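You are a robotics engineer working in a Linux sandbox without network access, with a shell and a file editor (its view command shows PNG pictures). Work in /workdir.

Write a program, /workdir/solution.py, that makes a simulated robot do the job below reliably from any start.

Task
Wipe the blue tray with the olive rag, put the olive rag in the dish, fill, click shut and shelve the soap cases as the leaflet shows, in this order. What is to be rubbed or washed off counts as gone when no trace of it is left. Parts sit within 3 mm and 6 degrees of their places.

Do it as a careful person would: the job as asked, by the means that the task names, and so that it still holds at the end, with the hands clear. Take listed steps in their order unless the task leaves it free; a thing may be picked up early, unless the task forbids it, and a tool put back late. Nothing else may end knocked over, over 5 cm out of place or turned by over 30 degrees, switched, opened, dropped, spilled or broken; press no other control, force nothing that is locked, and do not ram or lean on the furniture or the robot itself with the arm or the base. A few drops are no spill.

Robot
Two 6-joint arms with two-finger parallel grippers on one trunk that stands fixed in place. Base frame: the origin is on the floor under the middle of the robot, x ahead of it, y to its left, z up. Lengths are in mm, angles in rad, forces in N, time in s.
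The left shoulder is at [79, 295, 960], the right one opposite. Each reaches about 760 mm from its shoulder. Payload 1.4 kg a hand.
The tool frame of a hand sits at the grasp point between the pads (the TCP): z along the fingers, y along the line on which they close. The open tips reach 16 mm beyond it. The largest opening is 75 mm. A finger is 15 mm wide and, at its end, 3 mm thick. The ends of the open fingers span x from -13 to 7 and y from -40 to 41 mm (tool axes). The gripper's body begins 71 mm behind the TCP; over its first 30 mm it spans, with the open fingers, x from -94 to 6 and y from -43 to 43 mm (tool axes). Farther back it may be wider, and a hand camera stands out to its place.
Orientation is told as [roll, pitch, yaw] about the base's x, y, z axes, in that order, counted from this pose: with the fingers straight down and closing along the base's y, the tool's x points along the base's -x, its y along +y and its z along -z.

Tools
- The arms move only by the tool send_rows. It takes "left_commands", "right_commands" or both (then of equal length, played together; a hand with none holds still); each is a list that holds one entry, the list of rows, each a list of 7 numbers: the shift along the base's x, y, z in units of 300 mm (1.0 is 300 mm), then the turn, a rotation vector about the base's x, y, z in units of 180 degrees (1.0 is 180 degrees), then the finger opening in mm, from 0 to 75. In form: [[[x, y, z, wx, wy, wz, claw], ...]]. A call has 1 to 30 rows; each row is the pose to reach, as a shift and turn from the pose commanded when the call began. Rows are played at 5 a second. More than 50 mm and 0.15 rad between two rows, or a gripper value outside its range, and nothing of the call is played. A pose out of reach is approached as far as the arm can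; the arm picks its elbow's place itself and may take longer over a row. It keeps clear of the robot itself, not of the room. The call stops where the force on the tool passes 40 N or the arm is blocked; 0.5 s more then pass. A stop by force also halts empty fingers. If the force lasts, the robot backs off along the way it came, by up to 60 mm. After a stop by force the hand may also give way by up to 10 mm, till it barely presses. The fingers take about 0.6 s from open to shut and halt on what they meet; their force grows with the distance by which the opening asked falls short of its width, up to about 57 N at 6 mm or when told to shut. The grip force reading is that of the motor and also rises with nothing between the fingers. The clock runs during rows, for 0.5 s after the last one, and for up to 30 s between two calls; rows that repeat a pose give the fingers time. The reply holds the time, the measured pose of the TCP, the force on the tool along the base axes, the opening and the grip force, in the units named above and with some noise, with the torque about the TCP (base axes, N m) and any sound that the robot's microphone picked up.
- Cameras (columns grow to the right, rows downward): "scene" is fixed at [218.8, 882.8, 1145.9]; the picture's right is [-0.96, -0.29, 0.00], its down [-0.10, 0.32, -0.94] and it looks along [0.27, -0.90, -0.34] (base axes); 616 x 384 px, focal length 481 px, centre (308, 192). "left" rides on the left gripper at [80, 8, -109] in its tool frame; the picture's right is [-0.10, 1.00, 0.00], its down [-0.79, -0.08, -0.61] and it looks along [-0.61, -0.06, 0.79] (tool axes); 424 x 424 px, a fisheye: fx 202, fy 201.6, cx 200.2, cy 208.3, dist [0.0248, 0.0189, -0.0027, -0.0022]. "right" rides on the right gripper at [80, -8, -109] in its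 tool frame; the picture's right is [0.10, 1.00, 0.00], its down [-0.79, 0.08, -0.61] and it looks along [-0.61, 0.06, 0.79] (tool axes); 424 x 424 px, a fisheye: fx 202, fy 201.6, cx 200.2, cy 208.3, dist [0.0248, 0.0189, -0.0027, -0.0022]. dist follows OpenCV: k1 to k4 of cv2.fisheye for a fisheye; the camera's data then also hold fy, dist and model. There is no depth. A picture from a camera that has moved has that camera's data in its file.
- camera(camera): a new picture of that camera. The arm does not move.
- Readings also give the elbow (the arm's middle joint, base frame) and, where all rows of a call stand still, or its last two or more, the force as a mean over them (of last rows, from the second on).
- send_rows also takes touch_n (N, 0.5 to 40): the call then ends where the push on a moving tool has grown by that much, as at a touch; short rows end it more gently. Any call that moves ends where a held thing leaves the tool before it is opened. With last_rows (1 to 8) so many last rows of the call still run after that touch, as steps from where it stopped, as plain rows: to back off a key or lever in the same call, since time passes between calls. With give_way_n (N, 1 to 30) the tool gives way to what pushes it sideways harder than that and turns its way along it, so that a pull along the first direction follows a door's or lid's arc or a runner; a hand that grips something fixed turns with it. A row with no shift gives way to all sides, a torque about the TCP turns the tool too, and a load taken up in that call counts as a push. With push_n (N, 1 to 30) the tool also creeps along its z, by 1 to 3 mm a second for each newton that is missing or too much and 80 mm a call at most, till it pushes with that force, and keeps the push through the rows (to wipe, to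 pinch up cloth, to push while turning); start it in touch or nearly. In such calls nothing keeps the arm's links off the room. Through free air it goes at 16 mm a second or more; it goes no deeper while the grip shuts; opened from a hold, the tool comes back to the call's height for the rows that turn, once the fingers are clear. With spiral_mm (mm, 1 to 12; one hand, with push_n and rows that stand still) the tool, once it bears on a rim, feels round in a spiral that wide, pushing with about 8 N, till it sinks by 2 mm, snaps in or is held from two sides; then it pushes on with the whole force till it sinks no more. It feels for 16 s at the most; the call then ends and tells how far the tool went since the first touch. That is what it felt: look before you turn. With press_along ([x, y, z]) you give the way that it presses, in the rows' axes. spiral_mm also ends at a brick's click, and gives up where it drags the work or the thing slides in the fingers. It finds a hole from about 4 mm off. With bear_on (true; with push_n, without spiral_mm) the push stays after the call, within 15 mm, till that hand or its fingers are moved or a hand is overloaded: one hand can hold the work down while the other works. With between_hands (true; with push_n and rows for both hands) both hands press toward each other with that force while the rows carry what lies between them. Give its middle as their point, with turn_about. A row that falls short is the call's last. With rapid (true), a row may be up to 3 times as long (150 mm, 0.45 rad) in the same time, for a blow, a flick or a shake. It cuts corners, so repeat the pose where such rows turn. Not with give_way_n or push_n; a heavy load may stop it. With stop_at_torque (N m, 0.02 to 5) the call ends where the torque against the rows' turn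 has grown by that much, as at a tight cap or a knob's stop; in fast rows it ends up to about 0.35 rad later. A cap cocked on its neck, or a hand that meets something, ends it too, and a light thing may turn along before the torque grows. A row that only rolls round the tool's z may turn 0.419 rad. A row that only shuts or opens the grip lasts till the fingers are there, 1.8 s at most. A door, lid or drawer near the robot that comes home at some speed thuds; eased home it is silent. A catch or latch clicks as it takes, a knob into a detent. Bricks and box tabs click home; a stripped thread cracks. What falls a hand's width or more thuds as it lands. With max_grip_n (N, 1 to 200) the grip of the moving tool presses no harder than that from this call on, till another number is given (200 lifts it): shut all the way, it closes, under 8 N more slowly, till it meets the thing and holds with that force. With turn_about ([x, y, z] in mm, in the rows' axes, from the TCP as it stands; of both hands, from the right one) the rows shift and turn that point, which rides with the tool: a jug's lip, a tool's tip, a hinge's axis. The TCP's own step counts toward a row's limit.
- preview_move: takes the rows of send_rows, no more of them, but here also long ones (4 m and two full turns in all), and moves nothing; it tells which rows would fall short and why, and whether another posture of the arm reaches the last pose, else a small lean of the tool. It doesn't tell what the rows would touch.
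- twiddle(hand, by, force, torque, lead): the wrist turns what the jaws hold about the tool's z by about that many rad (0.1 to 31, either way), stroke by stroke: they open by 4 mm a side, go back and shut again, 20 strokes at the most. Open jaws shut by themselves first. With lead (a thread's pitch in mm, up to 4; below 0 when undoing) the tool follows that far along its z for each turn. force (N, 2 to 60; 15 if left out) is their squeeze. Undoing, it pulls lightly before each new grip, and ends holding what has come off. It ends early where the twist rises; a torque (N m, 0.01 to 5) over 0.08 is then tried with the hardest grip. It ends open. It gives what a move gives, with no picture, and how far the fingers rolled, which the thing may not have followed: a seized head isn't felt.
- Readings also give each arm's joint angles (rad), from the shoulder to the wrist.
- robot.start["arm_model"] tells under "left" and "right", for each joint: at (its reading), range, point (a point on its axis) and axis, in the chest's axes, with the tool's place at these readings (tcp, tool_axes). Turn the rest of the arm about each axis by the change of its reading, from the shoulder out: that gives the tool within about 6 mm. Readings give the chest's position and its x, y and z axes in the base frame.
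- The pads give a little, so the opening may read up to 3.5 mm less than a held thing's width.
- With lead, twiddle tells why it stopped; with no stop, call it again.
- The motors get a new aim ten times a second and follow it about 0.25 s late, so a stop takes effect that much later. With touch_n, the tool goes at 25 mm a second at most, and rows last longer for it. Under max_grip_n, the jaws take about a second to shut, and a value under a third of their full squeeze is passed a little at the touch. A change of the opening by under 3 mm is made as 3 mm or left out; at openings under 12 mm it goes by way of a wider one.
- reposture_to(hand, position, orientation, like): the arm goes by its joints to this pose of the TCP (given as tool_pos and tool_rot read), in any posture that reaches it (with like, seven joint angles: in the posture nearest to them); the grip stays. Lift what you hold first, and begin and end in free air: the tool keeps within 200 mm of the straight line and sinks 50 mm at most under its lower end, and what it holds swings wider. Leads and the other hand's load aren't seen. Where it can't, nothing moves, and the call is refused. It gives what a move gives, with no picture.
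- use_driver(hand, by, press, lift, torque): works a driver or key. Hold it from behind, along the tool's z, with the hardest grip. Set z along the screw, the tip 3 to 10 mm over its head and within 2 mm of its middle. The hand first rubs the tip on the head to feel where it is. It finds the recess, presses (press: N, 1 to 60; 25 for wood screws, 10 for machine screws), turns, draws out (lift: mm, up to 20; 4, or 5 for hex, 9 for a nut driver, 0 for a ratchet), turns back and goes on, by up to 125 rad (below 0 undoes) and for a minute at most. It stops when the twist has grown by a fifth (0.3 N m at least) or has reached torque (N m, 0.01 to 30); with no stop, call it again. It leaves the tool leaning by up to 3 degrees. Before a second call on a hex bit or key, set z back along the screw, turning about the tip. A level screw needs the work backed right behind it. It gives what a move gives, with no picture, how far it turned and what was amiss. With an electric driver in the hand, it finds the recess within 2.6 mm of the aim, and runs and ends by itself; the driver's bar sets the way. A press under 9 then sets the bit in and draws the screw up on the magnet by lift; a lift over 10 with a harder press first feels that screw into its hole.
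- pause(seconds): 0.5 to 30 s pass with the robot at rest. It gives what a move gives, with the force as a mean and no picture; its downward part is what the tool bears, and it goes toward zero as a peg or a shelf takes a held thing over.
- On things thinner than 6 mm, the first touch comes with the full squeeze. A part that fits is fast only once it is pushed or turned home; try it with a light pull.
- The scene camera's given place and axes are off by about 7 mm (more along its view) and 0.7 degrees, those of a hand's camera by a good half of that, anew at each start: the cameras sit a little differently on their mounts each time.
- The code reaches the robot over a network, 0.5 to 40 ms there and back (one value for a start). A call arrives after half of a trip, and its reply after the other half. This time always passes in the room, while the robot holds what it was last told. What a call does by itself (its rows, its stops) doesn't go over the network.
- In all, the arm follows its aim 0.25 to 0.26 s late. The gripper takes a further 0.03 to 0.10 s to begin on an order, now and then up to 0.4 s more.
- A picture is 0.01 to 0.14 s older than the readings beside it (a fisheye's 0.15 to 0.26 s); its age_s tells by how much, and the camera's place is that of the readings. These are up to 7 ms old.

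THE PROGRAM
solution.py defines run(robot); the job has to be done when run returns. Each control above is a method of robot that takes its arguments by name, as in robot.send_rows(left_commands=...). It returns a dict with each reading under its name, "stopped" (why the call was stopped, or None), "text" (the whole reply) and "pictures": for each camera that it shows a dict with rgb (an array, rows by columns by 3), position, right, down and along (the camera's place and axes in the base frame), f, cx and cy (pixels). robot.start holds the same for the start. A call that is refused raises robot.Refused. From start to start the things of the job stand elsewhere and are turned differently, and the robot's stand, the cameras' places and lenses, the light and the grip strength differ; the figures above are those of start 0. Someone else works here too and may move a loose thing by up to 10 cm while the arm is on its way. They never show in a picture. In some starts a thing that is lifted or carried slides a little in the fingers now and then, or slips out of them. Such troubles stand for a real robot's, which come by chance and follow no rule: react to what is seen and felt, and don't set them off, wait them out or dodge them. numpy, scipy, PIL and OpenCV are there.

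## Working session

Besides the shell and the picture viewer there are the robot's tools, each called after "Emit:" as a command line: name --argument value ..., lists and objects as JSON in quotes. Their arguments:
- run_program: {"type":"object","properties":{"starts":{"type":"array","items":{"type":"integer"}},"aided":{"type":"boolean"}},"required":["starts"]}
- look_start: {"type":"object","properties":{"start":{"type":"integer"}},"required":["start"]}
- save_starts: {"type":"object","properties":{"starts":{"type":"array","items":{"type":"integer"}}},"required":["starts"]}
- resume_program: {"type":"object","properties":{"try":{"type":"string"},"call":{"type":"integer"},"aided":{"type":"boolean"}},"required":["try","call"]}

Start 0 reads:
time_s: 0.0
left_tool_pos: [332.0, 210.9, 976.4]
left_tool_rot: [-0.004, 0.005, -0.002]
left_contact_force: [-0.2, -0.5, -0.5]
left_torque: [0.01, 0.01, 0.03]
left_finger_gap: 75.0
left_finger_force: 0.0
left_joint angles: [0.272, 0.218, 0.0, 1.599, 1.33, 1.567, 0.272]
left_elbow: [133.9, 278.9, 1218.0]
right_tool_pos: [278.0, -439.0, 995.8]
right_tool_rot: [-0.011, 0.002, -0.003]
right_contact_force: [-0.5, -0.2, -0.6]
right_torque: [-0.03, -0.03, 0.01]
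right_finger_gap: 75.0
right_finger_force: 0.0
right_joint angles: [-0.483, 0.091, 0.0, 1.669, 1.379, 1.581, -0.478]
right_elbow: [98.9, -320.1, 1223.1]
chest position: [0.2, -0.1, 960.1]
chest axes: [[1.0, 0.0, 0.0], [0.0, 1.0, 0.0], [0.0, 0.0, 1.0]]
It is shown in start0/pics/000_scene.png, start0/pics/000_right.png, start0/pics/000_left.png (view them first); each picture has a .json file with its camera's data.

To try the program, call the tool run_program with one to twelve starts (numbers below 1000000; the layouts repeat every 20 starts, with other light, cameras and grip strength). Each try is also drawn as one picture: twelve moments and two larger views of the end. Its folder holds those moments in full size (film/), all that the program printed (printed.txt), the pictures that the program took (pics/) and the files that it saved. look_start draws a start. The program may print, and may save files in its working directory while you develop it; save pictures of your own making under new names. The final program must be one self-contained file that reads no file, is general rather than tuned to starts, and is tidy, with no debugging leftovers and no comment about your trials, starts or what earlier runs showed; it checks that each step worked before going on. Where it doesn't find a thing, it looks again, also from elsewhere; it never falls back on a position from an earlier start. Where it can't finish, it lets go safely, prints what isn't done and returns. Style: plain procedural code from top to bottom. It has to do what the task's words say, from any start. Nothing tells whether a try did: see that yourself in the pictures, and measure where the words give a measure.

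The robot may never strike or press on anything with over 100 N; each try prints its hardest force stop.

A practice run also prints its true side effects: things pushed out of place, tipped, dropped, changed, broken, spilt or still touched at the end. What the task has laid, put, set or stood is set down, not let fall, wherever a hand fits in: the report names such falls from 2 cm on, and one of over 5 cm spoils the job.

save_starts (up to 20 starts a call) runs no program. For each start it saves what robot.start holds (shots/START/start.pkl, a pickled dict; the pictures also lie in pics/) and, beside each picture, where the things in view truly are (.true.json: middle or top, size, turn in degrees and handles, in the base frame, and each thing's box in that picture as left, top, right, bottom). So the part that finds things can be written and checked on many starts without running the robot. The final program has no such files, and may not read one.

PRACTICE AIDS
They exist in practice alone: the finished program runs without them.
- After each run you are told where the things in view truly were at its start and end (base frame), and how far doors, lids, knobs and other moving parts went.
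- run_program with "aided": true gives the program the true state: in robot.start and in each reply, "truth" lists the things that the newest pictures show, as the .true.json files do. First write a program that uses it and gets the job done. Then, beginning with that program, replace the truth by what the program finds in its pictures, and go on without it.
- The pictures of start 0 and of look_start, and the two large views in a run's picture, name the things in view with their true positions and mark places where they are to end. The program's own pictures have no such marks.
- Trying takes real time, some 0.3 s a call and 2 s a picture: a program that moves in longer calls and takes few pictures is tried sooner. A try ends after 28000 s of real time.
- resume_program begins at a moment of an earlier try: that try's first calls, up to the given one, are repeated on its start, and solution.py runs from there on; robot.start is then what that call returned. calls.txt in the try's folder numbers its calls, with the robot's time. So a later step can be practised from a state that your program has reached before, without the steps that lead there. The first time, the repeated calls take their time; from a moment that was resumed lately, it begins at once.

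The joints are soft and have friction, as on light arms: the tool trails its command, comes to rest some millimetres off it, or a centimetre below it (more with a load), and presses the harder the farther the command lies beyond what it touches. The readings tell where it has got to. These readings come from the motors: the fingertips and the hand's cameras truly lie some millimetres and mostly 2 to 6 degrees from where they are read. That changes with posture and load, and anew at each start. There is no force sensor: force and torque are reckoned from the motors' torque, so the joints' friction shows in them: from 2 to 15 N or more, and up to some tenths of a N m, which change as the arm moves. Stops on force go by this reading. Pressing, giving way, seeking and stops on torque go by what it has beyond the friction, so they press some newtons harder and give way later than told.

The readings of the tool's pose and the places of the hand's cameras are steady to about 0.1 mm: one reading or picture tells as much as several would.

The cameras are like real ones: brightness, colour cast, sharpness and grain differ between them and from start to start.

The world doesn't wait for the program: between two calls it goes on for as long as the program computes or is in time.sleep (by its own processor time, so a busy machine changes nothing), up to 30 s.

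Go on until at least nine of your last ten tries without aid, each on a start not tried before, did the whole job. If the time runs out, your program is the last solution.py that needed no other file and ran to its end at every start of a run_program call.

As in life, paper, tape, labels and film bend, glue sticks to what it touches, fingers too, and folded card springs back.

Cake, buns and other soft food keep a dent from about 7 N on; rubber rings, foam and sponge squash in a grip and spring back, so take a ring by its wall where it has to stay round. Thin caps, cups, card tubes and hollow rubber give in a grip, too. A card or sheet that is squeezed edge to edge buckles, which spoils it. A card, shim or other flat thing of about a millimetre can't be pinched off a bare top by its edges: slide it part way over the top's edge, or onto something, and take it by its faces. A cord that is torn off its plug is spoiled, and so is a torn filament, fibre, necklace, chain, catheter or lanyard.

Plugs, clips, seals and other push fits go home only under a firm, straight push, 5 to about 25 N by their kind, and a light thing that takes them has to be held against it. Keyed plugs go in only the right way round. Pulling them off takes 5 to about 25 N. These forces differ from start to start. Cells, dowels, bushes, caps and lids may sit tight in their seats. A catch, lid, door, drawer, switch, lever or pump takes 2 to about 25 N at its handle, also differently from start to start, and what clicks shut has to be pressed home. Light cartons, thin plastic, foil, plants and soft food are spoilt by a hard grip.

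```bash
cd /workdir; ls -laR . | head -50; cat start0/pics/*.json; nproc; free -g; python3 -V; pip list 2>/dev/null
```

```text
.:
total 16
drwxr-xr-x  4 agent agent 4096 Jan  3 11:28 .
drwxr-xr-x 22 root  root  4096 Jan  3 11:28 ..
drwxr-xr-x  2 agent agent 4096 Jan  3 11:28 pics
drwxr-xr-x  3 agent agent 4096 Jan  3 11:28 start0

./pics:
total 8
drwxr-xr-x 2 agent agent 4096 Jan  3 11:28 .
drwxr-xr-x 4 agent agent 4096 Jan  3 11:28 ..

./start0:
total 12
drwxr-xr-x 3 agent agent 4096 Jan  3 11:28 .
drwxr-xr-x 4 agent agent 4096 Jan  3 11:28 ..
drwxr-xr-x 2 agent agent 4096 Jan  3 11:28 pics

./start0/pics:
total 856
drwxr-xr-x 2 agent agent   4096 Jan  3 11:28 .
drwxr-xr-x 3 agent agent   4096 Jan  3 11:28 ..
-rw-r--r-- 1 agent agent    273 Jan  1  1970 000_left.json
-rw-r--r-- 1 agent agent 230962 Jan  1  1970 000_left.png
-rw-r--r-- 1 agent agent    274 Jan  1  1970 000_right.json
-rw-r--r-- 1 agent agent 266353 Jan  1  1970 000_right.png
-rw-r--r-- 1 agent agent    195 Jan  1  1970 000_scene.json
-rw-r--r-- 1 agent agent 349059 Jan  1  1970 000_scene.png
{"position": [251.1, 218.8, 1084.7], "right": [0.0998, 0.995, -0.0036], "down": [0.7898, -0.077, 0.6085], "along": [0.6052, -0.0637, -0.7935], "f": 202.0, "cx": 200.2, "cy": 208.3, "fy": 201.6, "dist": [0.0248, 0.0189, -0.0027, -0.0022], "model": "fisheye", "age_s": 0.239}{"position": [197.4, -445.1, 1104.2], "right": [-0.0924, 0.9957, -0.0104], "down": [0.7881, 0.0795, 0.6104], "along": [0.6086, 0.0483, -0.792], "f": 202.0, "cx": 200.2, "cy": 208.3, "fy": 201.6, "dist": [0.0248, 0.0189, -0.0027, -0.0022], "model": "fisheye", "age_s": 0.182}{"position": [218.8, 882.8, 1145.9], "right": [-0.9584, -0.2856, 0.0], "down": [-0.0959, 0.3217, -0.942], "along": [0.269, -0.9027, -0.3357], "f": 480.8, "cx": 308.0, "cy": 192.0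, "age_s": 0.065}2
               total        used        free      shared  buff/cache   available
Mem:               3           0           3           0           0           3
Swap:              0           0           0
Python 3.13.15
```

View /workdir/start0/pics/000_scene.png

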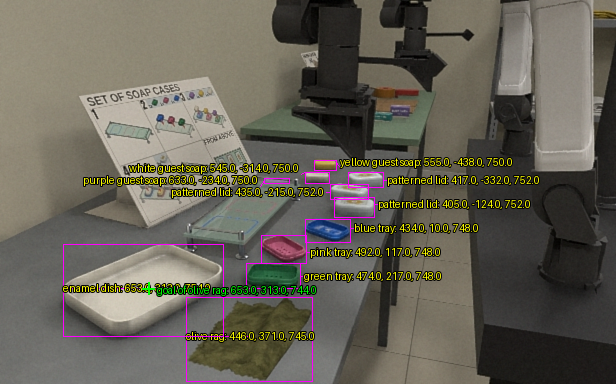

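View /workdir/start0/pics/000_right.png

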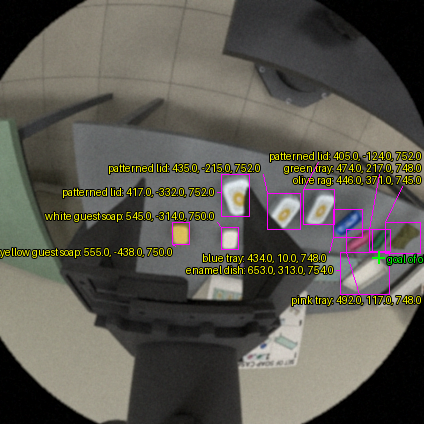

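View /workdir/start0/pics/000_left.png

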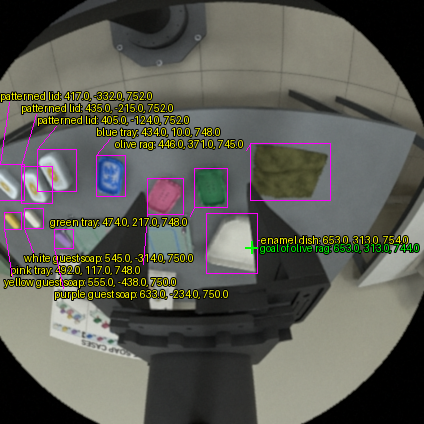

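Emit:
save_starts --starts '[0,1,2,3,4,5,6,7,8,9,10,11,12,13,14,15,16,17,18,19]'

```text
shots/0: start.pkl, pics/000_scene.true.json, pics/000_right.true.json, pics/000_left.true.json
shots/1: start.pkl, pics/000_scene.true.json, pics/000_right.true.json, pics/000_left.true.json
shots/2: start.pkl, pics/000_scene.true.json, pics/000_right.true.json, pics/000_left.true.json
shots/3: start.pkl, pics/000_scene.true.json, pics/000_right.true.json, pics/000_left.true.json
shots/4: start.pkl, pics/000_scene.true.json, pics/000_right.true.json, pics/000_left.true.json
shots/5: start.pkl, pics/000_scene.true.json, pics/000_right.true.json, pics/000_left.true.json
shots/6: start.pkl, pics/000_scene.true.json, pics/000_right.true.json, pics/000_left.true.json
shots/7: start.pkl, pics/000_scene.true.json, pics/000_right.true.json, pics/000_left.true.json
shots/8: start.pkl, pics/000_scene.true.json, pics/000_right.true.json, pics/000_left.true.json
shots/9: start.pkl, pics/000_scene.true.json, pics/000_right.true.json, pics/000_left.true.json
shots/10: start.pkl, pics/000_scene.true.json, pics/000_right.true.json, pics/000_left.true.json
shots/11: start.pkl, pics/000_scene.true.json, pics/000_right.true.json, pics/000_left.true.json
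shots/12: start.pkl, pics/000_scene.true.json, pics/000_right.true.json, pics/000_left.true.json
shots/13: start.pkl, pics/000_scene.true.json, pics/000_right.true.json, pics/000_left.true.json
shots/14: start.pkl, pics/000_scene.true.json, pics/000_right.true.json, pics/000_left.true.json
shots/15: start.pkl, pics/000_scene.true.json, pics/000_right.true.json, pics/000_left.true.json
shots/16: start.pkl, pics/000_scene.true.json, pics/000_right.true.json, pics/000_left.true.json
shots/17: start.pkl, pics/000_scene.true.json, pics/000_right.true.json, pics/000_left.true.json
shots/18: start.pkl, pics/000_scene.true.json, pics/000_right.true.json, pics/000_left.true.json
shots/19: start.pkl, pics/000_scene.true.json, pics/000_right.true.json, pics/000_left.true.json
```

```bash
cd /workdir; ls -la shots/0 shots/0/pics; cat shots/0/pics/000_scene.true.json; echo; python3 -c "
import pickle, numpy as np
s=pickle.load(open('shots/0/start.pkl','rb'))
for k,v in s.items():
    if k=='pictures':
        for c,p in v.items(): print(c,{a:(b if a!='rgb' else b.shape) for a,b in p.items()})
    else: print(k,':',v)
"; python3 -c "
import numpy, scipy, cv2, PIL; print(numpy.__version__, scipy.__version__, cv2.__version__, PIL.__version__)
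import importlib
for m in ['matplotlib','sklearn','torch','skimage','numba','mujoco']:
    try: importlib.import_module(m); print(m,'ok')
    except Exception as e: print(m,'no')
"; which gcc cc g++
```

```text
shots/0:
total 1764
drwxr-xr-x  3 agent agent    4096 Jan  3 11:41 .
drwxr-xr-x 22 agent agent    4096 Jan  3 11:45 ..
drwxr-xr-x  2 agent agent    4096 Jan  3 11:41 pics
-rw-r--r--  1 agent agent 1793155 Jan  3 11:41 start.pkl

shots/0/pics:
total 848
drwxr-xr-x 2 agent agent   4096 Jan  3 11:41 .
drwxr-xr-x 3 agent agent   4096 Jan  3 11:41 ..
-rw-r--r-- 1 agent agent    273 Jan  1  1970 000_left.json
-rw-r--r-- 1 agent agent 218426 Jan  1  1970 000_left.png
-rw-r--r-- 1 agent agent   2162 Jan  1  1970 000_left.true.json
-rw-r--r-- 1 agent agent    274 Jan  1  1970 000_right.json
-rw-r--r-- 1 agent agent 265032 Jan  1  1970 000_right.png
-rw-r--r-- 1 agent agent   2147 Jan  1  1970 000_right.true.json
-rw-r--r-- 1 agent agent    195 Jan  1  1970 000_scene.json
-rw-r--r-- 1 agent agent 346314 Jan  1  1970 000_scene.png
-rw-r--r-- 1 agent agent   2175 Jan  1  1970 000_scene.true.json
{"time_s": 0.0, "things": [{"name": "olive rag", "centre": [446.0, 371.0, 745.0], "corners": [[513.0, 446.0, 742.0], [398.0, 450.0, 742.0], [386.0, 297.0, 749.0], [503.0, 298.0, 745.0]], "top_z": 761.0, "own_corners": [[513.0, 446.0, 742.0], [503.0, 298.0, 745.0], [470.0, 293.0, 741.0], [499.0, 435.0, 756.0]], "lies_open": 0.54, "box": [186, 297, 312, 381]}, {"name": "blue tray", "centre": [434.0, 10.0, 748.0], "size": [56.0, 88.0, 16.0], "yaw": -113.0, "tilt": 0, "foot_top_z": [740.0, 756.0], "box": [305, 219, 350, 242]}, {"name": "dish", "top": [653.0, 313.0, 744.0], "size": [194.0, 164.0], "yaw": -111.0}, {"name": "white guest soap", "centre": [545.0, -314.0, 750.0], "size": [38.0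, 64.0, 21.0], "yaw": -77.0, "tilt": 0, "foot_top_z": [740.0, 761.0], "box": [305, 172, 329, 183]}, {"name": "pink tray", "centre": [492.0, 117.0, 748.0], "size": [56.0, 88.0, 16.0], "yaw": -125.0, "tilt": 0, "foot_top_z": [740.0, 756.0], "box": [261, 235, 306, 263]}, {"name": "yellow guest soap", "centre": [555.0, -438.0, 750.0], "size": [38.0, 64.0, 21.0], "yaw": -80.0, "tilt": 0, "foot_top_z": [740.0, 761.0], "box": [314, 160, 336, 170]}, {"name": "green tray", "centre": [474.0, 217.0, 748.0], "size": [56.0, 88.0, 16.0], "yaw": -81.0, "tilt": 0, "foot_top_z": [740.0, 756.0], "box": [246, 263, 300, 288]}, {"name": "purple guest soap", "centre": [633.0, -234.0, 750.0], "size": [38.0, 64.0, 21.0], "yaw": -68.0, "tilt": 0, "foot_top_z": [740.0, 761.0], "box": [264, 178, 289, 183]}, {"name": "patterned lid", "centre": [405.0, -124.0, 752.0], "size": [56.0, 88.0, 24.0], "yaw": -85.0, "tilt": 0, "foot_top_z": [740.0, 764.0], "box": [334, 197, 374, 217]}, {"name": "patterned lid", "centre": [435.0, -215.0, 752.0], "size": [56.0, 88.0, 24.0], "yaw": -98.0, "tilt": 0, "foot_top_z": [740.0, 764.0], "box": [330, 184, 368, 199]}, {"name": "patterned lid", "centre": [417.0, -332.0, 752.0], "size": [56.0, 88.0, 24.0], "yaw": -58.0, "tilt": 0, "foot_top_z": [740.0, 764.0], "box": [348, 172, 383, 187]}, {"name": "enamel dish", "centre": [653.0, 313.0, 754.0], "size": [200.0, 170.0, 28.0], "yaw": -111.0, "tilt": 0, "foot_top_z": [740.0, 768.0], "box": [63, 244, 223, 336]}]}
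stopped : None
text : time_s: 0.0
left_tool_pos: [332.0, 210.9, 976.4]
left_tool_rot: [-0.004, 0.005, -0.002]
left_contact_force: [-0.2, -0.5, -0.5]
left_torque: [0.01, 0.01, 0.03]
left_finger_gap: 75.0
left_finger_force: 0.0
left_joint angles: [0.272, 0.218, 0.0, 1.599, 1.33, 1.567, 0.272]
left_elbow: [133.9, 278.9, 1218.0]
right_tool_pos: [278.0, -439.0, 995.8]
right_tool_rot: [-0.011, 0.002, -0.003]
right_contact_force: [-0.5, -0.2, -0.6]
right_torque: [-0.03, -0.03, 0.01]
right_finger_gap: 75.0
right_finger_force: 0.0
right_joint angles: [-0.483, 0.091, 0.0, 1.669, 1.379, 1.581, -0.478]
right_elbow: [98.9, -320.1, 1223.1]
chest position: [0.2, -0.1, 960.1]
chest axes: [[1.0, 0.0, 0.0], [0.0, 1.0, 0.0], [0.0, 0.0, 1.0]]
time_s : 0.0
left_tool_pos : [332.0, 210.9, 976.4]
left_tool_rot : [-0.004, 0.005, -0.002]
left_contact_force : [-0.2, -0.5, -0.5]
left_torque : [0.01, 0.01, 0.03]
left_finger_gap : 75.0
left_finger_force : 0.0
left_joint angles : [0.272, 0.218, 0.0, 1.599, 1.33, 1.567, 0.272]
left_elbow : [133.9, 278.9, 1218.0]
right_tool_pos : [278.0, -439.0, 995.8]
right_tool_rot : [-0.011, 0.002, -0.003]
right_contact_force : [-0.5, -0.2, -0.6]
right_torque : [-0.03, -0.03, 0.01]
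right_finger_gap : 75.0
right_finger_force : 0.0
right_joint angles : [-0.483, 0.091, 0.0, 1.669, 1.379, 1.581, -0.478]
right_elbow : [98.9, -320.1, 1223.1]
chest position : [0.2, -0.1, 960.1]
chest axes : [[1.0, 0.0, 0.0], [0.0, 1.0, 0.0], [0.0, 0.0, 1.0]]
scene {'position': array([ 218.8,  882.8, 1145.9]), 'right': array([-0.9584, -0.2856,  0.    ]), 'down': array([-0.0959,  0.3217, -0.942 ]), 'along': array([ 0.269 , -0.9027, -0.3357]), 'f': 480.8, 'cx': 308.0, 'cy': 192.0, 'age_s': 0.065, 'rgb': (384, 616, 3)}
right {'position': array([ 197.4, -445.1, 1104.2]), 'right': array([-0.0924,  0.9957, -0.0104]), 'down': array([0.7881, 0.0795, 0.6104]), 'along': array([ 0.6086,  0.0483, -0.792 ]), 'f': 202.0, 'cx': 200.2, 'cy': 208.3, 'fy': 201.6, 'dist': array([ 0.0248,  0.0189, -0.0027, -0.0022]), 'model': 'fisheye', 'age_s': 0.182, 'rgb': (424, 424, 3)}
left {'position': array([ 251.1,  218.8, 1084.7]), 'right': array([ 0.0998,  0.995 , -0.0036]), 'down': array([ 0.7898, -0.077 ,  0.6085]), 'along': array([ 0.6052, -0.0637, -0.7935]), 'f': 202.0, 'cx': 200.2, 'cy': 208.3, 'fy': 201.6, 'dist': array([ 0.0248,  0.0189, -0.0027, -0.0022]), 'model': 'fisheye', 'age_s': 0.239, 'rgb': (424, 424, 3)}
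arm_model : {'left': {'at': [0.27262, 0.21747, 0.0, 1.59907, 1.32907, 1.56643, 0.27157], 'range': [[-2.58309, 3.01942], [-1.53589, 2.05949], [0.0, 0.0], [0.03491, 3.05433], [-1.53589, 1.53589], [0.03491, 3.10669], [-2.05949, 2.05949]], 'point': [[60.0, 300.0, -40.9], [79.3, 294.6, 0.0], [79.3, 294.6, 0.0], [134.1, 279.3, 257.8], [377.0, 211.3, 256.4], [414.8, 200.8, 182.2], [376.6, 211.3, 147.1]], 'axis': [[0.0, 0.0, -1.0], [0.2692, 0.9631, 0.0], [0.0, 0.0, 0.0], [0.2692, 0.9631, 0.0], [0.2692, 0.9631, 0.0], [0.9631, -0.2692, -0.0041], [0.0051, 0.003, 1.0]], 'slides': [False, False, False, False, False, False, False], 'tcp': [331.9, 211.0, 16.3], 'tool_axes': [[-1.0, 0.001, 0.0051], [0.001, 1.0, -0.003], [-0.0051, -0.003, -1.0]]}, 'right': {'at': [-0.48276, 0.09093, 0.0, 1.66853, 1.37881, 1.5804, -0.47892], 'range': [[-2.58309, 3.01942], [-1.53589, 2.05949], [0.0, 0.0], [0.03491, 3.05433], [-1.53589, 1.53589], [0.03491, 3.10669], [-2.05949, 2.05949]], 'point': [[60.0, -300.0, -40.9], [77.7, -309.3, 0.0], [77.7, -309.3, 0.0], [99.0, -320.4, 262.9], [322.1, -437.3, 275.9], [357.3, -455.8, 202.0], [322.2, -437.8, 166.6]], 'axis': [[0.0, 0.0, 1.0], [0.4642, 0.8857, 0.0], [0.0, 0.0, 0.0], [0.4642, 0.8857, 0.0], [0.4642, 0.8857, 0.0], [-0.8857, 0.4642, -0.0033], [-0.0015, -0.0101, -0.9999]], 'slides': [False, False, False, False, False, False, False], 'tcp': [278.0, -439.0, 35.7], 'tool_axes': [[-1.0, 0.0039, 0.0015], [0.0038, 0.9999, -0.0101], [-0.0015, -0.0101, -0.9999]]}}
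2.3.5 1.16.1 4.12.0 12.3.0
matplotlib no
sklearn no
torch no
skimage no
numba no
mujoco okwhich: no gcc in (/usr/local/sbin:/usr/local/bin:/usr/sbin:/usr/bin:/sbin:/bin)
which: no cc in (/usr/local/sbin:/usr/local/bin:/usr/sbin:/usr/bin:/sbin:/bin)
which: no g++ in (/usr/local/sbin:/usr/local/bin:/usr/sbin:/usr/bin:/sbin:/bin)
```

```bash
cd /workdir; mkdir -p dev view; cat > dev/sheet.py <<'E'
import sys,cv2,numpy as np
def sheet(files,cols,scale=1.0,out='/workdir/view/s.png',labels=None,interp=cv2.INTER_CUBIC):
    ims=[cv2.imread(f) if isinstance(f,str) else f for f in files]
    ims=[cv2.resize(i,None,fx=scale,fy=scale,interpolation=interp if scale>1 else cv2.INTER_AREA) for i in ims]
    h=max(i.shape[0] for i in ims);w=max(i.shape[1] for i in ims)
    rows=(len(ims)+cols-1)//cols
    S=np.zeros((rows*h,cols*w,3),np.uint8)
    for k,i in enumerate(ims):
        i=i.copy()
        if labels: cv2.putText(i,str(labels[k]),(4,16),0,0.5,(0,255,255),1,cv2.LINE_AA)
        S[k//cols*h:k//cols*h+i.shape[0],k%cols*w:k%cols*w+i.shape[1]]=i
    cv2.imwrite(out,S)
E
cd dev; python3 -c "
from sheet import *
sheet([f'../shots/{i}/pics/000_scene.png' for i in range(9)],3,1,'../view/a.png',list(range(9)))
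sheet([f'../shots/{i}/pics/000_scene.png' for i in range(9,20)],3,1,'../view/b.png',list(range(9,20)))
sheet(['../shots/0/pics/000_scene.png'],1,3,'../view/c.png')
"
python3 - <<'E'
import json
for i in range(20):
    T={}
    for c in ['scene','left','right']:
        for t in json.load(open(f'/workdir/shots/{i}/pics/000_{c}.true.json'))['things']:
            T[(t['name'],tuple(t.get('centre',t.get('top'))))]=t
    print('---',i)
    for k,t in sorted(T.items()):
        print('  ',k[0],k[1],t.get('size'),t.get('yaw'),t.get('foot_top_z'))
E
```

```text
--- 0
   blue tray (434.0, 10.0, 748.0) [56.0, 88.0, 16.0] -113.0 [740.0, 756.0]
   dish (653.0, 313.0, 744.0) [194.0, 164.0] -111.0 None
   enamel dish (653.0, 313.0, 754.0) [200.0, 170.0, 28.0] -111.0 [740.0, 768.0]
   green tray (474.0, 217.0, 748.0) [56.0, 88.0, 16.0] -81.0 [740.0, 756.0]
   olive rag (446.0, 371.0, 745.0) None None None
   patterned lid (405.0, -124.0, 752.0) [56.0, 88.0, 24.0] -85.0 [740.0, 764.0]
   patterned lid (417.0, -332.0, 752.0) [56.0, 88.0, 24.0] -58.0 [740.0, 764.0]
   patterned lid (435.0, -215.0, 752.0) [56.0, 88.0, 24.0] -98.0 [740.0, 764.0]
   pink tray (492.0, 117.0, 748.0) [56.0, 88.0, 16.0] -125.0 [740.0, 756.0]
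   purple guest soap (633.0, -234.0, 750.0) [38.0, 64.0, 21.0] -68.0 [740.0, 761.0]
   white guest soap (545.0, -314.0, 750.0) [38.0, 64.0, 21.0] -77.0 [740.0, 761.0]
   yellow guest soap (555.0, -438.0, 750.0) [38.0, 64.0, 21.0] -80.0 [740.0, 761.0]
--- 1
   blue tray (454.0, 15.0, 748.0) [56.0, 88.0, 16.0] -78.0 [740.0, 756.0]
   dish (633.0, 404.0, 744.0) [194.0, 164.0] -101.0 None
   enamel dish (633.0, 404.0, 754.0) [200.0, 170.0, 28.0] -101.0 [740.0, 768.0]
   green tray (398.0, 266.0, 748.0) [56.0, 88.0, 16.0] -93.0 [740.0, 756.0]
   olive rag (423.0, 409.0, 745.0) None None None
   patterned lid (411.0, -197.0, 752.0) [56.0, 88.0, 24.0] -100.0 [740.0, 764.0]
   patterned lid (452.0, -78.0, 752.0) [56.0, 88.0, 24.0] -79.0 [740.0, 764.0]
   patterned lid (483.0, -357.0, 752.0) [56.0, 88.0, 24.0] -99.0 [740.0, 764.0]
   pink tray (460.0, 157.0, 748.0) [56.0, 88.0, 16.0] -95.0 [740.0, 756.0]
   purple guest soap (679.0, -237.0, 750.0) [38.0, 64.0, 21.0] -55.0 [740.0, 761.0]
   white guest soap (558.0, -254.0, 750.0) [38.0, 64.0, 21.0] -71.0 [740.0, 761.0]
   yellow guest soap (634.0, -328.0, 750.0) [38.0, 64.0, 21.0] -116.0 [740.0, 761.0]
--- 2
   blue tray (415.0, -54.0, 748.0) [56.0, 88.0, 16.0] -85.0 [740.0, 756.0]
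   dish (642.0, 324.0, 744.0) [194.0, 164.0] -75.0 None
   green tray (394.0, 195.0, 748.0) [56.0, 88.0, 16.0] -94.0 [740.0, 756.0]
   olive rag (440.0, 357.0, 745.0) None None None
   patterned lid (401.0, -355.0, 752.0) [56.0, 88.0, 24.0] -110.0 [740.0, 764.0]
   patterned lid (412.0, -191.0, 752.0) [56.0, 88.0, 24.0] -102.0 [740.0, 764.0]
   patterned lid (536.0, -226.0, 752.0) [56.0, 88.0, 24.0] -107.0 [740.0, 764.0]
   pink tray (432.0, 107.0, 748.0) [56.0, 88.0, 16.0] -103.0 [740.0, 756.0]
   purple guest soap (712.0, -242.0, 750.0) [38.0, 64.0, 21.0] -111.0 [740.0, 761.0]
   white guest soap (512.0, -326.0, 750.0) [38.0, 64.0, 21.0] -62.0 [740.0, 761.0]
   yellow guest soap (603.0, -386.0, 750.0) [38.0, 64.0, 21.0] -119.0 [740.0, 761.0]
--- 3
   blue tray (394.0, 49.0, 748.0) [56.0, 88.0, 16.0] -100.0 [740.0, 756.0]
   dish (635.0, 442.0, 744.0) [194.0, 164.0] -79.0 None
   green tray (435.0, 313.0, 748.0) [56.0, 88.0, 16.0] -66.0 [740.0, 756.0]
   olive rag (372.0, 436.0, 745.0) None None None
   patterned lid (399.0, -150.0, 752.0) [56.0, 88.0, 24.0] -60.0 [740.0, 764.0]
   patterned lid (415.0, -247.0, 752.0) [56.0, 88.0, 24.0] -81.0 [740.0, 764.0]
   patterned lid (419.0, -46.0, 752.0) [56.0, 88.0, 24.0] -85.0 [740.0, 764.0]
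   pink tray (427.0, 161.0, 748.0) [56.0, 88.0, 16.0] -86.0 [740.0, 756.0]
   purple guest soap (649.0, -124.0, 750.0) [38.0, 64.0, 21.0] -82.0 [740.0, 761.0]
   white guest soap (650.0, -244.0, 750.0) [38.0, 64.0, 21.0] -103.0 [740.0, 761.0]
   yellow guest soap (537.0, -211.0, 750.0) [38.0, 64.0, 21.0] -95.0 [740.0, 761.0]
--- 4
   blue tray (459.0, 45.0, 748.0) [56.0, 88.0, 16.0] -107.0 [740.0, 756.0]
   dish (638.0, 438.0, 744.0) [194.0, 164.0] -78.0 None
   enamel dish (638.0, 438.0, 754.0) [200.0, 170.0, 28.0] -78.0 [740.0, 768.0]
   green tray (387.0, 310.0, 748.0) [56.0, 88.0, 16.0] -78.0 [740.0, 756.0]
   olive rag (397.0, 425.0, 745.0) None None None
   patterned lid (425.0, -85.0, 752.0) [56.0, 88.0, 24.0] -62.0 [740.0, 764.0]
   patterned lid (427.0, -182.0, 752.0) [56.0, 88.0, 24.0] -82.0 [740.0, 764.0]
   patterned lid (430.0, -266.0, 752.0) [56.0, 88.0, 24.0] -93.0 [740.0, 764.0]
   pink tray (462.0, 163.0, 748.0) [56.0, 88.0, 16.0] -93.0 [740.0, 756.0]
   purple guest soap (558.0, -207.0, 750.0) [38.0, 64.0, 21.0] -51.0 [740.0, 761.0]
   white guest soap (647.0, -280.0, 750.0) [38.0, 64.0, 21.0] -53.0 [740.0, 761.0]
   yellow guest soap (475.0, -342.0, 750.0) [38.0, 64.0, 21.0] -103.0 [740.0, 761.0]
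--- 5
   blue tray (468.0, -78.0, 748.0) [56.0, 88.0, 16.0] -127.0 [740.0, 756.0]
   dish (689.0, 274.0, 744.0) [194.0, 164.0] -109.0 None
   green tray (429.0, 175.0, 748.0) [56.0, 88.0, 16.0] -69.0 [740.0, 756.0]
   olive rag (471.0, 307.0, 745.0) None None None
   patterned lid (394.0, -182.0, 752.0) [56.0, 88.0, 24.0] -116.0 [740.0, 764.0]
   patterned lid (474.0, -480.0, 752.0) [56.0, 88.0, 24.0] -98.0 [740.0, 764.0]
   patterned lid (483.0, -399.0, 752.0) [56.0, 88.0, 24.0] -91.0 [740.0, 764.0]
   pink tray (474.0, 30.0, 748.0) [56.0, 88.0, 16.0] -87.0 [740.0, 756.0]
   purple guest soap (677.0, -375.0, 750.0) [38.0, 64.0, 21.0] -67.0 [740.0, 761.0]
   white guest soap (509.0, -308.0, 750.0) [38.0, 64.0, 21.0] -93.0 [740.0, 761.0]
   yellow guest soap (582.0, -417.0, 750.0) [38.0, 64.0, 21.0] -119.0 [740.0, 761.0]
--- 6
   blue tray (472.0, -85.0, 748.0) [56.0, 88.0, 16.0] -65.0 [740.0, 756.0]
   dish (643.0, 232.0, 744.0) [194.0, 164.0] -89.0 None
   green tray (451.0, 187.0, 748.0) [56.0, 88.0, 16.0] -80.0 [740.0, 756.0]
   olive rag (482.0, 317.0, 745.0) None None None
   patterned lid (372.0, -376.0, 752.0) [56.0, 88.0, 24.0] -86.0 [740.0, 764.0]
   patterned lid (427.0, -283.0, 752.0) [56.0, 88.0, 24.0] -93.0 [740.0, 764.0]
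   patterned lid (460.0, -188.0, 752.0) [56.0, 88.0, 24.0] -74.0 [740.0, 764.0]
   pink tray (444.0, 50.0, 748.0) [56.0, 88.0, 16.0] -72.0 [740.0, 756.0]
   purple guest soap (673.0, -324.0, 750.0) [38.0, 64.0, 21.0] -81.0 [740.0, 761.0]
   white guest soap (599.0, -428.0, 750.0) [38.0, 64.0, 21.0] -98.0 [740.0, 761.0]
   yellow guest soap (490.0, -388.0, 750.0) [38.0, 64.0, 21.0] -140.0 [740.0, 761.0]
--- 7
   blue tray (406.0, -32.0, 748.0) [56.0, 88.0, 16.0] -46.0 [740.0, 756.0]
   dish (610.0, 286.0, 744.0) [194.0, 164.0] -100.0 None
   enamel dish (610.0, 286.0, 754.0) [200.0, 170.0, 28.0] -100.0 [740.0, 768.0]
   green tray (403.0, 211.0, 748.0) [56.0, 88.0, 16.0] -95.0 [740.0, 756.0]
   olive rag (437.0, 338.0, 745.0) None None None
   patterned lid (365.0, -362.0, 752.0) [56.0, 88.0, 24.0] -85.0 [740.0, 764.0]
   patterned lid (386.0, -260.0, 752.0) [56.0, 88.0, 24.0] -91.0 [740.0, 764.0]
   patterned lid (394.0, -171.0, 752.0) [56.0, 88.0, 24.0] -79.0 [740.0, 764.0]
   pink tray (490.0, 92.0, 748.0) [56.0, 88.0, 16.0] -88.0 [740.0, 756.0]
   purple guest soap (682.0, -257.0, 750.0) [38.0, 64.0, 21.0] -112.0 [740.0, 761.0]
   white guest soap (499.0, -277.0, 750.0) [38.0, 64.0, 21.0] -102.0 [740.0, 761.0]
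   yellow guest soap (528.0, -452.0, 750.0) [38.0, 64.0, 21.0] -86.0 [740.0, 761.0]
--- 8
   blue tray (452.0, 34.0, 748.0) [56.0, 88.0, 16.0] -87.0 [740.0, 756.0]
   dish (655.0, 377.0, 744.0) [194.0, 164.0] -116.0 None
   green tray (471.0, 252.0, 748.0) [56.0, 88.0, 16.0] -121.0 [740.0, 756.0]
   olive rag (425.0, 389.0, 745.0) None None None
   patterned lid (393.0, -58.0, 752.0) [56.0, 88.0, 24.0] -82.0 [740.0, 764.0]
   patterned lid (409.0, -269.0, 752.0) [56.0, 88.0, 24.0] -102.0 [740.0, 764.0]
   patterned lid (419.0, -159.0, 752.0) [56.0, 88.0, 24.0] -103.0 [740.0, 764.0]
   pink tray (393.0, 115.0, 748.0) [56.0, 88.0, 16.0] -72.0 [740.0, 756.0]
   purple guest soap (679.0, -258.0, 750.0) [38.0, 64.0, 21.0] -86.0 [740.0, 761.0]
   white guest soap (543.0, -240.0, 750.0) [38.0, 64.0, 21.0] -83.0 [740.0, 761.0]
   yellow guest soap (505.0, -384.0, 750.0) [38.0, 64.0, 21.0] -94.0 [740.0, 761.0]
--- 9
   blue tray (408.0, -45.0, 748.0) [56.0, 88.0, 16.0] -81.0 [740.0, 756.0]
   dish (603.0, 334.0, 744.0) [194.0, 164.0] -93.0 None
   enamel dish (603.0, 334.0, 754.0) [200.0, 170.0, 28.0] -93.0 [740.0, 768.0]
   green tray (390.0, 226.0, 748.0) [56.0, 88.0, 16.0] -118.0 [740.0, 756.0]
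   olive rag (429.0, 370.0, 745.0) None None None
   patterned lid (350.0, -355.0, 752.0) [56.0, 88.0, 24.0] -97.0 [740.0, 764.0]
   patterned lid (366.0, -238.0, 752.0) [56.0, 88.0, 24.0] -102.0 [740.0, 764.0]
   patterned lid (438.0, -145.0, 752.0) [56.0, 88.0, 24.0] -88.0 [740.0, 764.0]
   pink tray (365.0, 121.0, 748.0) [56.0, 88.0, 16.0] -100.0 [740.0, 756.0]
   purple guest soap (689.0, -239.0, 750.0) [38.0, 64.0, 21.0] -69.0 [740.0, 761.0]
   white guest soap (495.0, -240.0, 750.0) [38.0, 64.0, 21.0] -99.0 [740.0, 761.0]
   yellow guest soap (503.0, -433.0, 750.0) [38.0, 64.0, 21.0] -107.0 [740.0, 761.0]
--- 10
   blue tray (412.0, 59.0, 748.0) [56.0, 88.0, 16.0] -79.0 [740.0, 756.0]
   dish (603.0, 418.0, 744.0) [194.0, 164.0] -62.0 None
   enamel dish (603.0, 418.0, 754.0) [200.0, 170.0, 28.0] -62.0 [740.0, 768.0]
   green tray (406.0, 251.0, 748.0) [56.0, 88.0, 16.0] -84.0 [740.0, 756.0]
   olive rag (397.0, 415.0, 745.0) None None None
   patterned lid (424.0, -79.0, 752.0) [56.0, 88.0, 24.0] -80.0 [740.0, 764.0]
   patterned lid (482.0, -165.0, 752.0) [56.0, 88.0, 24.0] -90.0 [740.0, 764.0]
   patterned lid (486.0, -254.0, 752.0) [56.0, 88.0, 24.0] -82.0 [740.0, 764.0]
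   pink tray (429.0, 160.0, 748.0) [56.0, 88.0, 16.0] -98.0 [740.0, 756.0]
   purple guest soap (644.0, -201.0, 750.0) [38.0, 64.0, 21.0] -83.0 [740.0, 761.0]
   white guest soap (646.0, -296.0, 750.0) [38.0, 64.0, 21.0] -81.0 [740.0, 761.0]
   yellow guest soap (508.0, -371.0, 750.0) [38.0, 64.0, 21.0] -78.0 [740.0, 761.0]
--- 11
   blue tray (469.0, 32.0, 748.0) [56.0, 88.0, 16.0] -98.0 [740.0, 756.0]
   dish (656.0, 344.0, 744.0) [194.0, 164.0] -105.0 None
   green tray (417.0, 234.0, 748.0) [56.0, 88.0, 16.0] -62.0 [740.0, 756.0]
   olive rag (466.0, 374.0, 745.0) None None None
   patterned lid (385.0, -220.0, 752.0) [56.0, 88.0, 24.0] -88.0 [740.0, 764.0]
   patterned lid (404.0, -132.0, 752.0) [56.0, 88.0, 24.0] -99.0 [740.0, 764.0]
   patterned lid (494.0, -227.0, 752.0) [56.0, 88.0, 24.0] -102.0 [740.0, 764.0]
   pink tray (424.0, 138.0, 748.0) [56.0, 88.0, 16.0] -94.0 [740.0, 756.0]
   purple guest soap (605.0, -268.0, 750.0) [38.0, 64.0, 21.0] -93.0 [740.0, 761.0]
   white guest soap (606.0, -340.0, 750.0) [38.0, 64.0, 21.0] -74.0 [740.0, 761.0]
   yellow guest soap (522.0, -405.0, 750.0) [38.0, 64.0, 21.0] -90.0 [740.0, 761.0]
--- 12
   blue tray (444.0, 20.0, 748.0) [56.0, 88.0, 16.0] -56.0 [740.0, 756.0]
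   dish (594.0, 394.0, 744.0) [194.0, 164.0] -90.0 None
   enamel dish (594.0, 394.0, 754.0) [200.0, 170.0, 28.0] -90.0 [740.0, 768.0]
   green tray (409.0, 282.0, 748.0) [56.0, 88.0, 16.0] -90.0 [740.0, 756.0]
   olive rag (399.0, 406.0, 745.0) None None None
   patterned lid (393.0, -199.0, 752.0) [56.0, 88.0, 24.0] -80.0 [740.0, 764.0]
   patterned lid (430.0, -318.0, 752.0) [56.0, 88.0, 24.0] -71.0 [740.0, 764.0]
   patterned lid (456.0, -78.0, 752.0) [56.0, 88.0, 24.0] -77.0 [740.0, 764.0]
   pink tray (376.0, 124.0, 748.0) [56.0, 88.0, 16.0] -67.0 [740.0, 756.0]
   purple guest soap (550.0, -155.0, 750.0) [38.0, 64.0, 21.0] -58.0 [740.0, 761.0]
   white guest soap (541.0, -236.0, 750.0) [38.0, 64.0, 21.0] -85.0 [740.0, 761.0]
   yellow guest soap (606.0, -364.0, 750.0) [38.0, 64.0, 21.0] -67.0 [740.0, 761.0]
--- 13
   blue tray (456.0, -32.0, 748.0) [56.0, 88.0, 16.0] -80.0 [740.0, 756.0]
   dish (684.0, 363.0, 744.0) [194.0, 164.0] -68.0 None
   green tray (378.0, 188.0, 748.0) [56.0, 88.0, 16.0] -84.0 [740.0, 756.0]
   olive rag (438.0, 380.0, 745.0) None None None
   patterned lid (401.0, -320.0, 752.0) [56.0, 88.0, 24.0] -97.0 [740.0, 764.0]
   patterned lid (406.0, -231.0, 752.0) [56.0, 88.0, 24.0] -95.0 [740.0, 764.0]
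   patterned lid (426.0, -116.0, 752.0) [56.0, 88.0, 24.0] -97.0 [740.0, 764.0]
   pink tray (484.0, 80.0, 748.0) [56.0, 88.0, 16.0] -68.0 [740.0, 756.0]
   purple guest soap (614.0, -188.0, 750.0) [38.0, 64.0, 21.0] -110.0 [740.0, 761.0]
   white guest soap (522.0, -288.0, 750.0) [38.0, 64.0, 21.0] -72.0 [740.0, 761.0]
   yellow guest soap (509.0, -416.0, 750.0) [38.0, 64.0, 21.0] -131.0 [740.0, 761.0]
--- 14
   blue tray (439.0, -6.0, 748.0) [56.0, 88.0, 16.0] -56.0 [740.0, 756.0]
   dish (723.0, 347.0, 744.0) [194.0, 164.0] -91.0 None
   green tray (533.0, 249.0, 748.0) [56.0, 88.0, 16.0] -115.0 [740.0, 756.0]
   olive rag (455.0, 378.0, 745.0) None None None
   patterned lid (403.0, -221.0, 752.0) [56.0, 88.0, 24.0] -92.0 [740.0, 764.0]
   patterned lid (447.0, -370.0, 752.0) [56.0, 88.0, 24.0] -122.0 [740.0, 764.0]
   patterned lid (469.0, -141.0, 752.0) [56.0, 88.0, 24.0] -96.0 [740.0, 764.0]
   pink tray (468.0, 127.0, 748.0) [56.0, 88.0, 16.0] -111.0 [740.0, 756.0]
   purple guest soap (641.0, -286.0, 750.0) [38.0, 64.0, 21.0] -91.0 [740.0, 761.0]
   white guest soap (549.0, -276.0, 750.0) [38.0, 64.0, 21.0] -72.0 [740.0, 761.0]
   yellow guest soap (614.0, -367.0, 750.0) [38.0, 64.0, 21.0] -102.0 [740.0, 761.0]
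--- 15
   blue tray (435.0, -77.0, 748.0) [56.0, 88.0, 16.0] -95.0 [740.0, 756.0]
   dish (753.0, 245.0, 744.0) [194.0, 164.0] -77.0 None
   green tray (489.0, 166.0, 748.0) [56.0, 88.0, 16.0] -75.0 [740.0, 756.0]
   olive rag (449.0, 333.0, 745.0) None None None
   patterned lid (407.0, -345.0, 752.0) [56.0, 88.0, 24.0] -107.0 [740.0, 764.0]
   patterned lid (419.0, -252.0, 752.0) [56.0, 88.0, 24.0] -102.0 [740.0, 764.0]
   patterned lid (437.0, -165.0, 752.0) [56.0, 88.0, 24.0] -81.0 [740.0, 764.0]
   pink tray (466.0, 27.0, 748.0) [56.0, 88.0, 16.0] -109.0 [740.0, 756.0]
   purple guest soap (615.0, -355.0, 750.0) [38.0, 64.0, 21.0] -49.0 [740.0, 761.0]
   white guest soap (526.0, -322.0, 750.0) [38.0, 64.0, 21.0] -97.0 [740.0, 761.0]
   yellow guest soap (501.0, -435.0, 750.0) [38.0, 64.0, 21.0] -85.0 [740.0, 761.0]
--- 16
   blue tray (477.0, -32.0, 748.0) [56.0, 88.0, 16.0] -121.0 [740.0, 756.0]
   dish (722.0, 252.0, 744.0) [194.0, 164.0] -62.0 None
   green tray (432.0, 219.0, 748.0) [56.0, 88.0, 16.0] -86.0 [740.0, 756.0]
   olive rag (453.0, 353.0, 745.0) None None None
   patterned lid (386.0, -236.0, 752.0) [56.0, 88.0, 24.0] -101.0 [740.0, 764.0]
   patterned lid (395.0, -352.0, 752.0) [56.0, 88.0, 24.0] -130.0 [740.0, 764.0]
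   patterned lid (488.0, -127.0, 752.0) [56.0, 88.0, 24.0] -92.0 [740.0, 764.0]
   pink tray (409.0, 96.0, 748.0) [56.0, 88.0, 16.0] -93.0 [740.0, 756.0]
   purple guest soap (675.0, -284.0, 750.0) [38.0, 64.0, 21.0] -70.0 [740.0, 761.0]
   white guest soap (597.0, -382.0, 750.0) [38.0, 64.0, 21.0] -115.0 [740.0, 761.0]
   yellow guest soap (530.0, -276.0, 750.0) [38.0, 64.0, 21.0] -136.0 [740.0, 761.0]
--- 17
   blue tray (490.0, -32.0, 748.0) [56.0, 88.0, 16.0] -108.0 [740.0, 756.0]
   dish (587.0, 314.0, 744.0) [194.0, 164.0] -95.0 None
   enamel dish (587.0, 314.0, 754.0) [200.0, 170.0, 28.0] -95.0 [740.0, 768.0]
   green tray (378.0, 212.0, 748.0) [56.0, 88.0, 16.0] -47.0 [740.0, 756.0]
   olive rag (422.0, 363.0, 745.0) None None None
   patterned lid (388.0, -345.0, 752.0) [56.0, 88.0, 24.0] -95.0 [740.0, 764.0]
   patterned lid (413.0, -127.0, 752.0) [56.0, 88.0, 24.0] -95.0 [740.0, 764.0]
   patterned lid (417.0, -243.0, 752.0) [56.0, 88.0, 24.0] -93.0 [740.0, 764.0]
   pink tray (374.0, 91.0, 748.0) [56.0, 88.0, 16.0] -96.0 [740.0, 756.0]
   purple guest soap (680.0, -278.0, 750.0) [38.0, 64.0, 21.0] -97.0 [740.0, 761.0]
   white guest soap (533.0, -276.0, 750.0) [38.0, 64.0, 21.0] -88.0 [740.0, 761.0]
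   yellow guest soap (616.0, -386.0, 750.0) [38.0, 64.0, 21.0] -86.0 [740.0, 761.0]
--- 18
   blue tray (427.0, -58.0, 748.0) [56.0, 88.0, 16.0] -90.0 [740.0, 756.0]
   dish (757.0, 291.0, 744.0) [194.0, 164.0] -97.0 None
   green tray (495.0, 162.0, 748.0) [56.0, 88.0, 16.0] -91.0 [740.0, 756.0]
   olive rag (469.0, 341.0, 745.0) None None None
   patterned lid (431.0, -380.0, 752.0) [56.0, 88.0, 24.0] -92.0 [740.0, 764.0]
   patterned lid (436.0, -248.0, 752.0) [56.0, 88.0, 24.0] -71.0 [740.0, 764.0]
   patterned lid (472.0, -144.0, 752.0) [56.0, 88.0, 24.0] -102.0 [740.0, 764.0]
   pink tray (413.0, 57.0, 748.0) [56.0, 88.0, 16.0] -117.0 [740.0, 756.0]
   purple guest soap (630.0, -310.0, 750.0) [38.0, 64.0, 21.0] -66.0 [740.0, 761.0]
   white guest soap (606.0, -390.0, 750.0) [38.0, 64.0, 21.0] -79.0 [740.0, 761.0]
   yellow guest soap (493.0, -459.0, 750.0) [38.0, 64.0, 21.0] -104.0 [740.0, 761.0]
--- 19
   blue tray (379.0, -17.0, 748.0) [56.0, 88.0, 16.0] -74.0 [740.0, 756.0]
   dish (586.0, 330.0, 744.0) [194.0, 164.0] -90.0 None
   enamel dish (586.0, 330.0, 754.0) [200.0, 170.0, 28.0] -90.0 [740.0, 768.0]
   green tray (406.0, 247.0, 748.0) [56.0, 88.0, 16.0] -63.0 [740.0, 756.0]
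   olive rag (419.0, 381.0, 745.0) None None None
   patterned lid (360.0, -318.0, 752.0) [56.0, 88.0, 24.0] -102.0 [740.0, 764.0]
   patterned lid (383.0, -207.0, 752.0) [56.0, 88.0, 24.0] -91.0 [740.0, 764.0]
   patterned lid (428.0, -113.0, 752.0) [56.0, 88.0, 24.0] -107.0 [740.0, 764.0]
   pink tray (403.0, 137.0, 748.0) [56.0, 88.0, 16.0] -79.0 [740.0, 756.0]
   purple guest soap (647.0, -212.0, 750.0) [38.0, 64.0, 21.0] -83.0 [740.0, 761.0]
   white guest soap (505.0, -255.0, 750.0) [38.0, 64.0, 21.0] -52.0 [740.0, 761.0]
   yellow guest soap (512.0, -427.0, 750.0) [38.0, 64.0, 21.0] -63.0 [740.0, 761.0]
```

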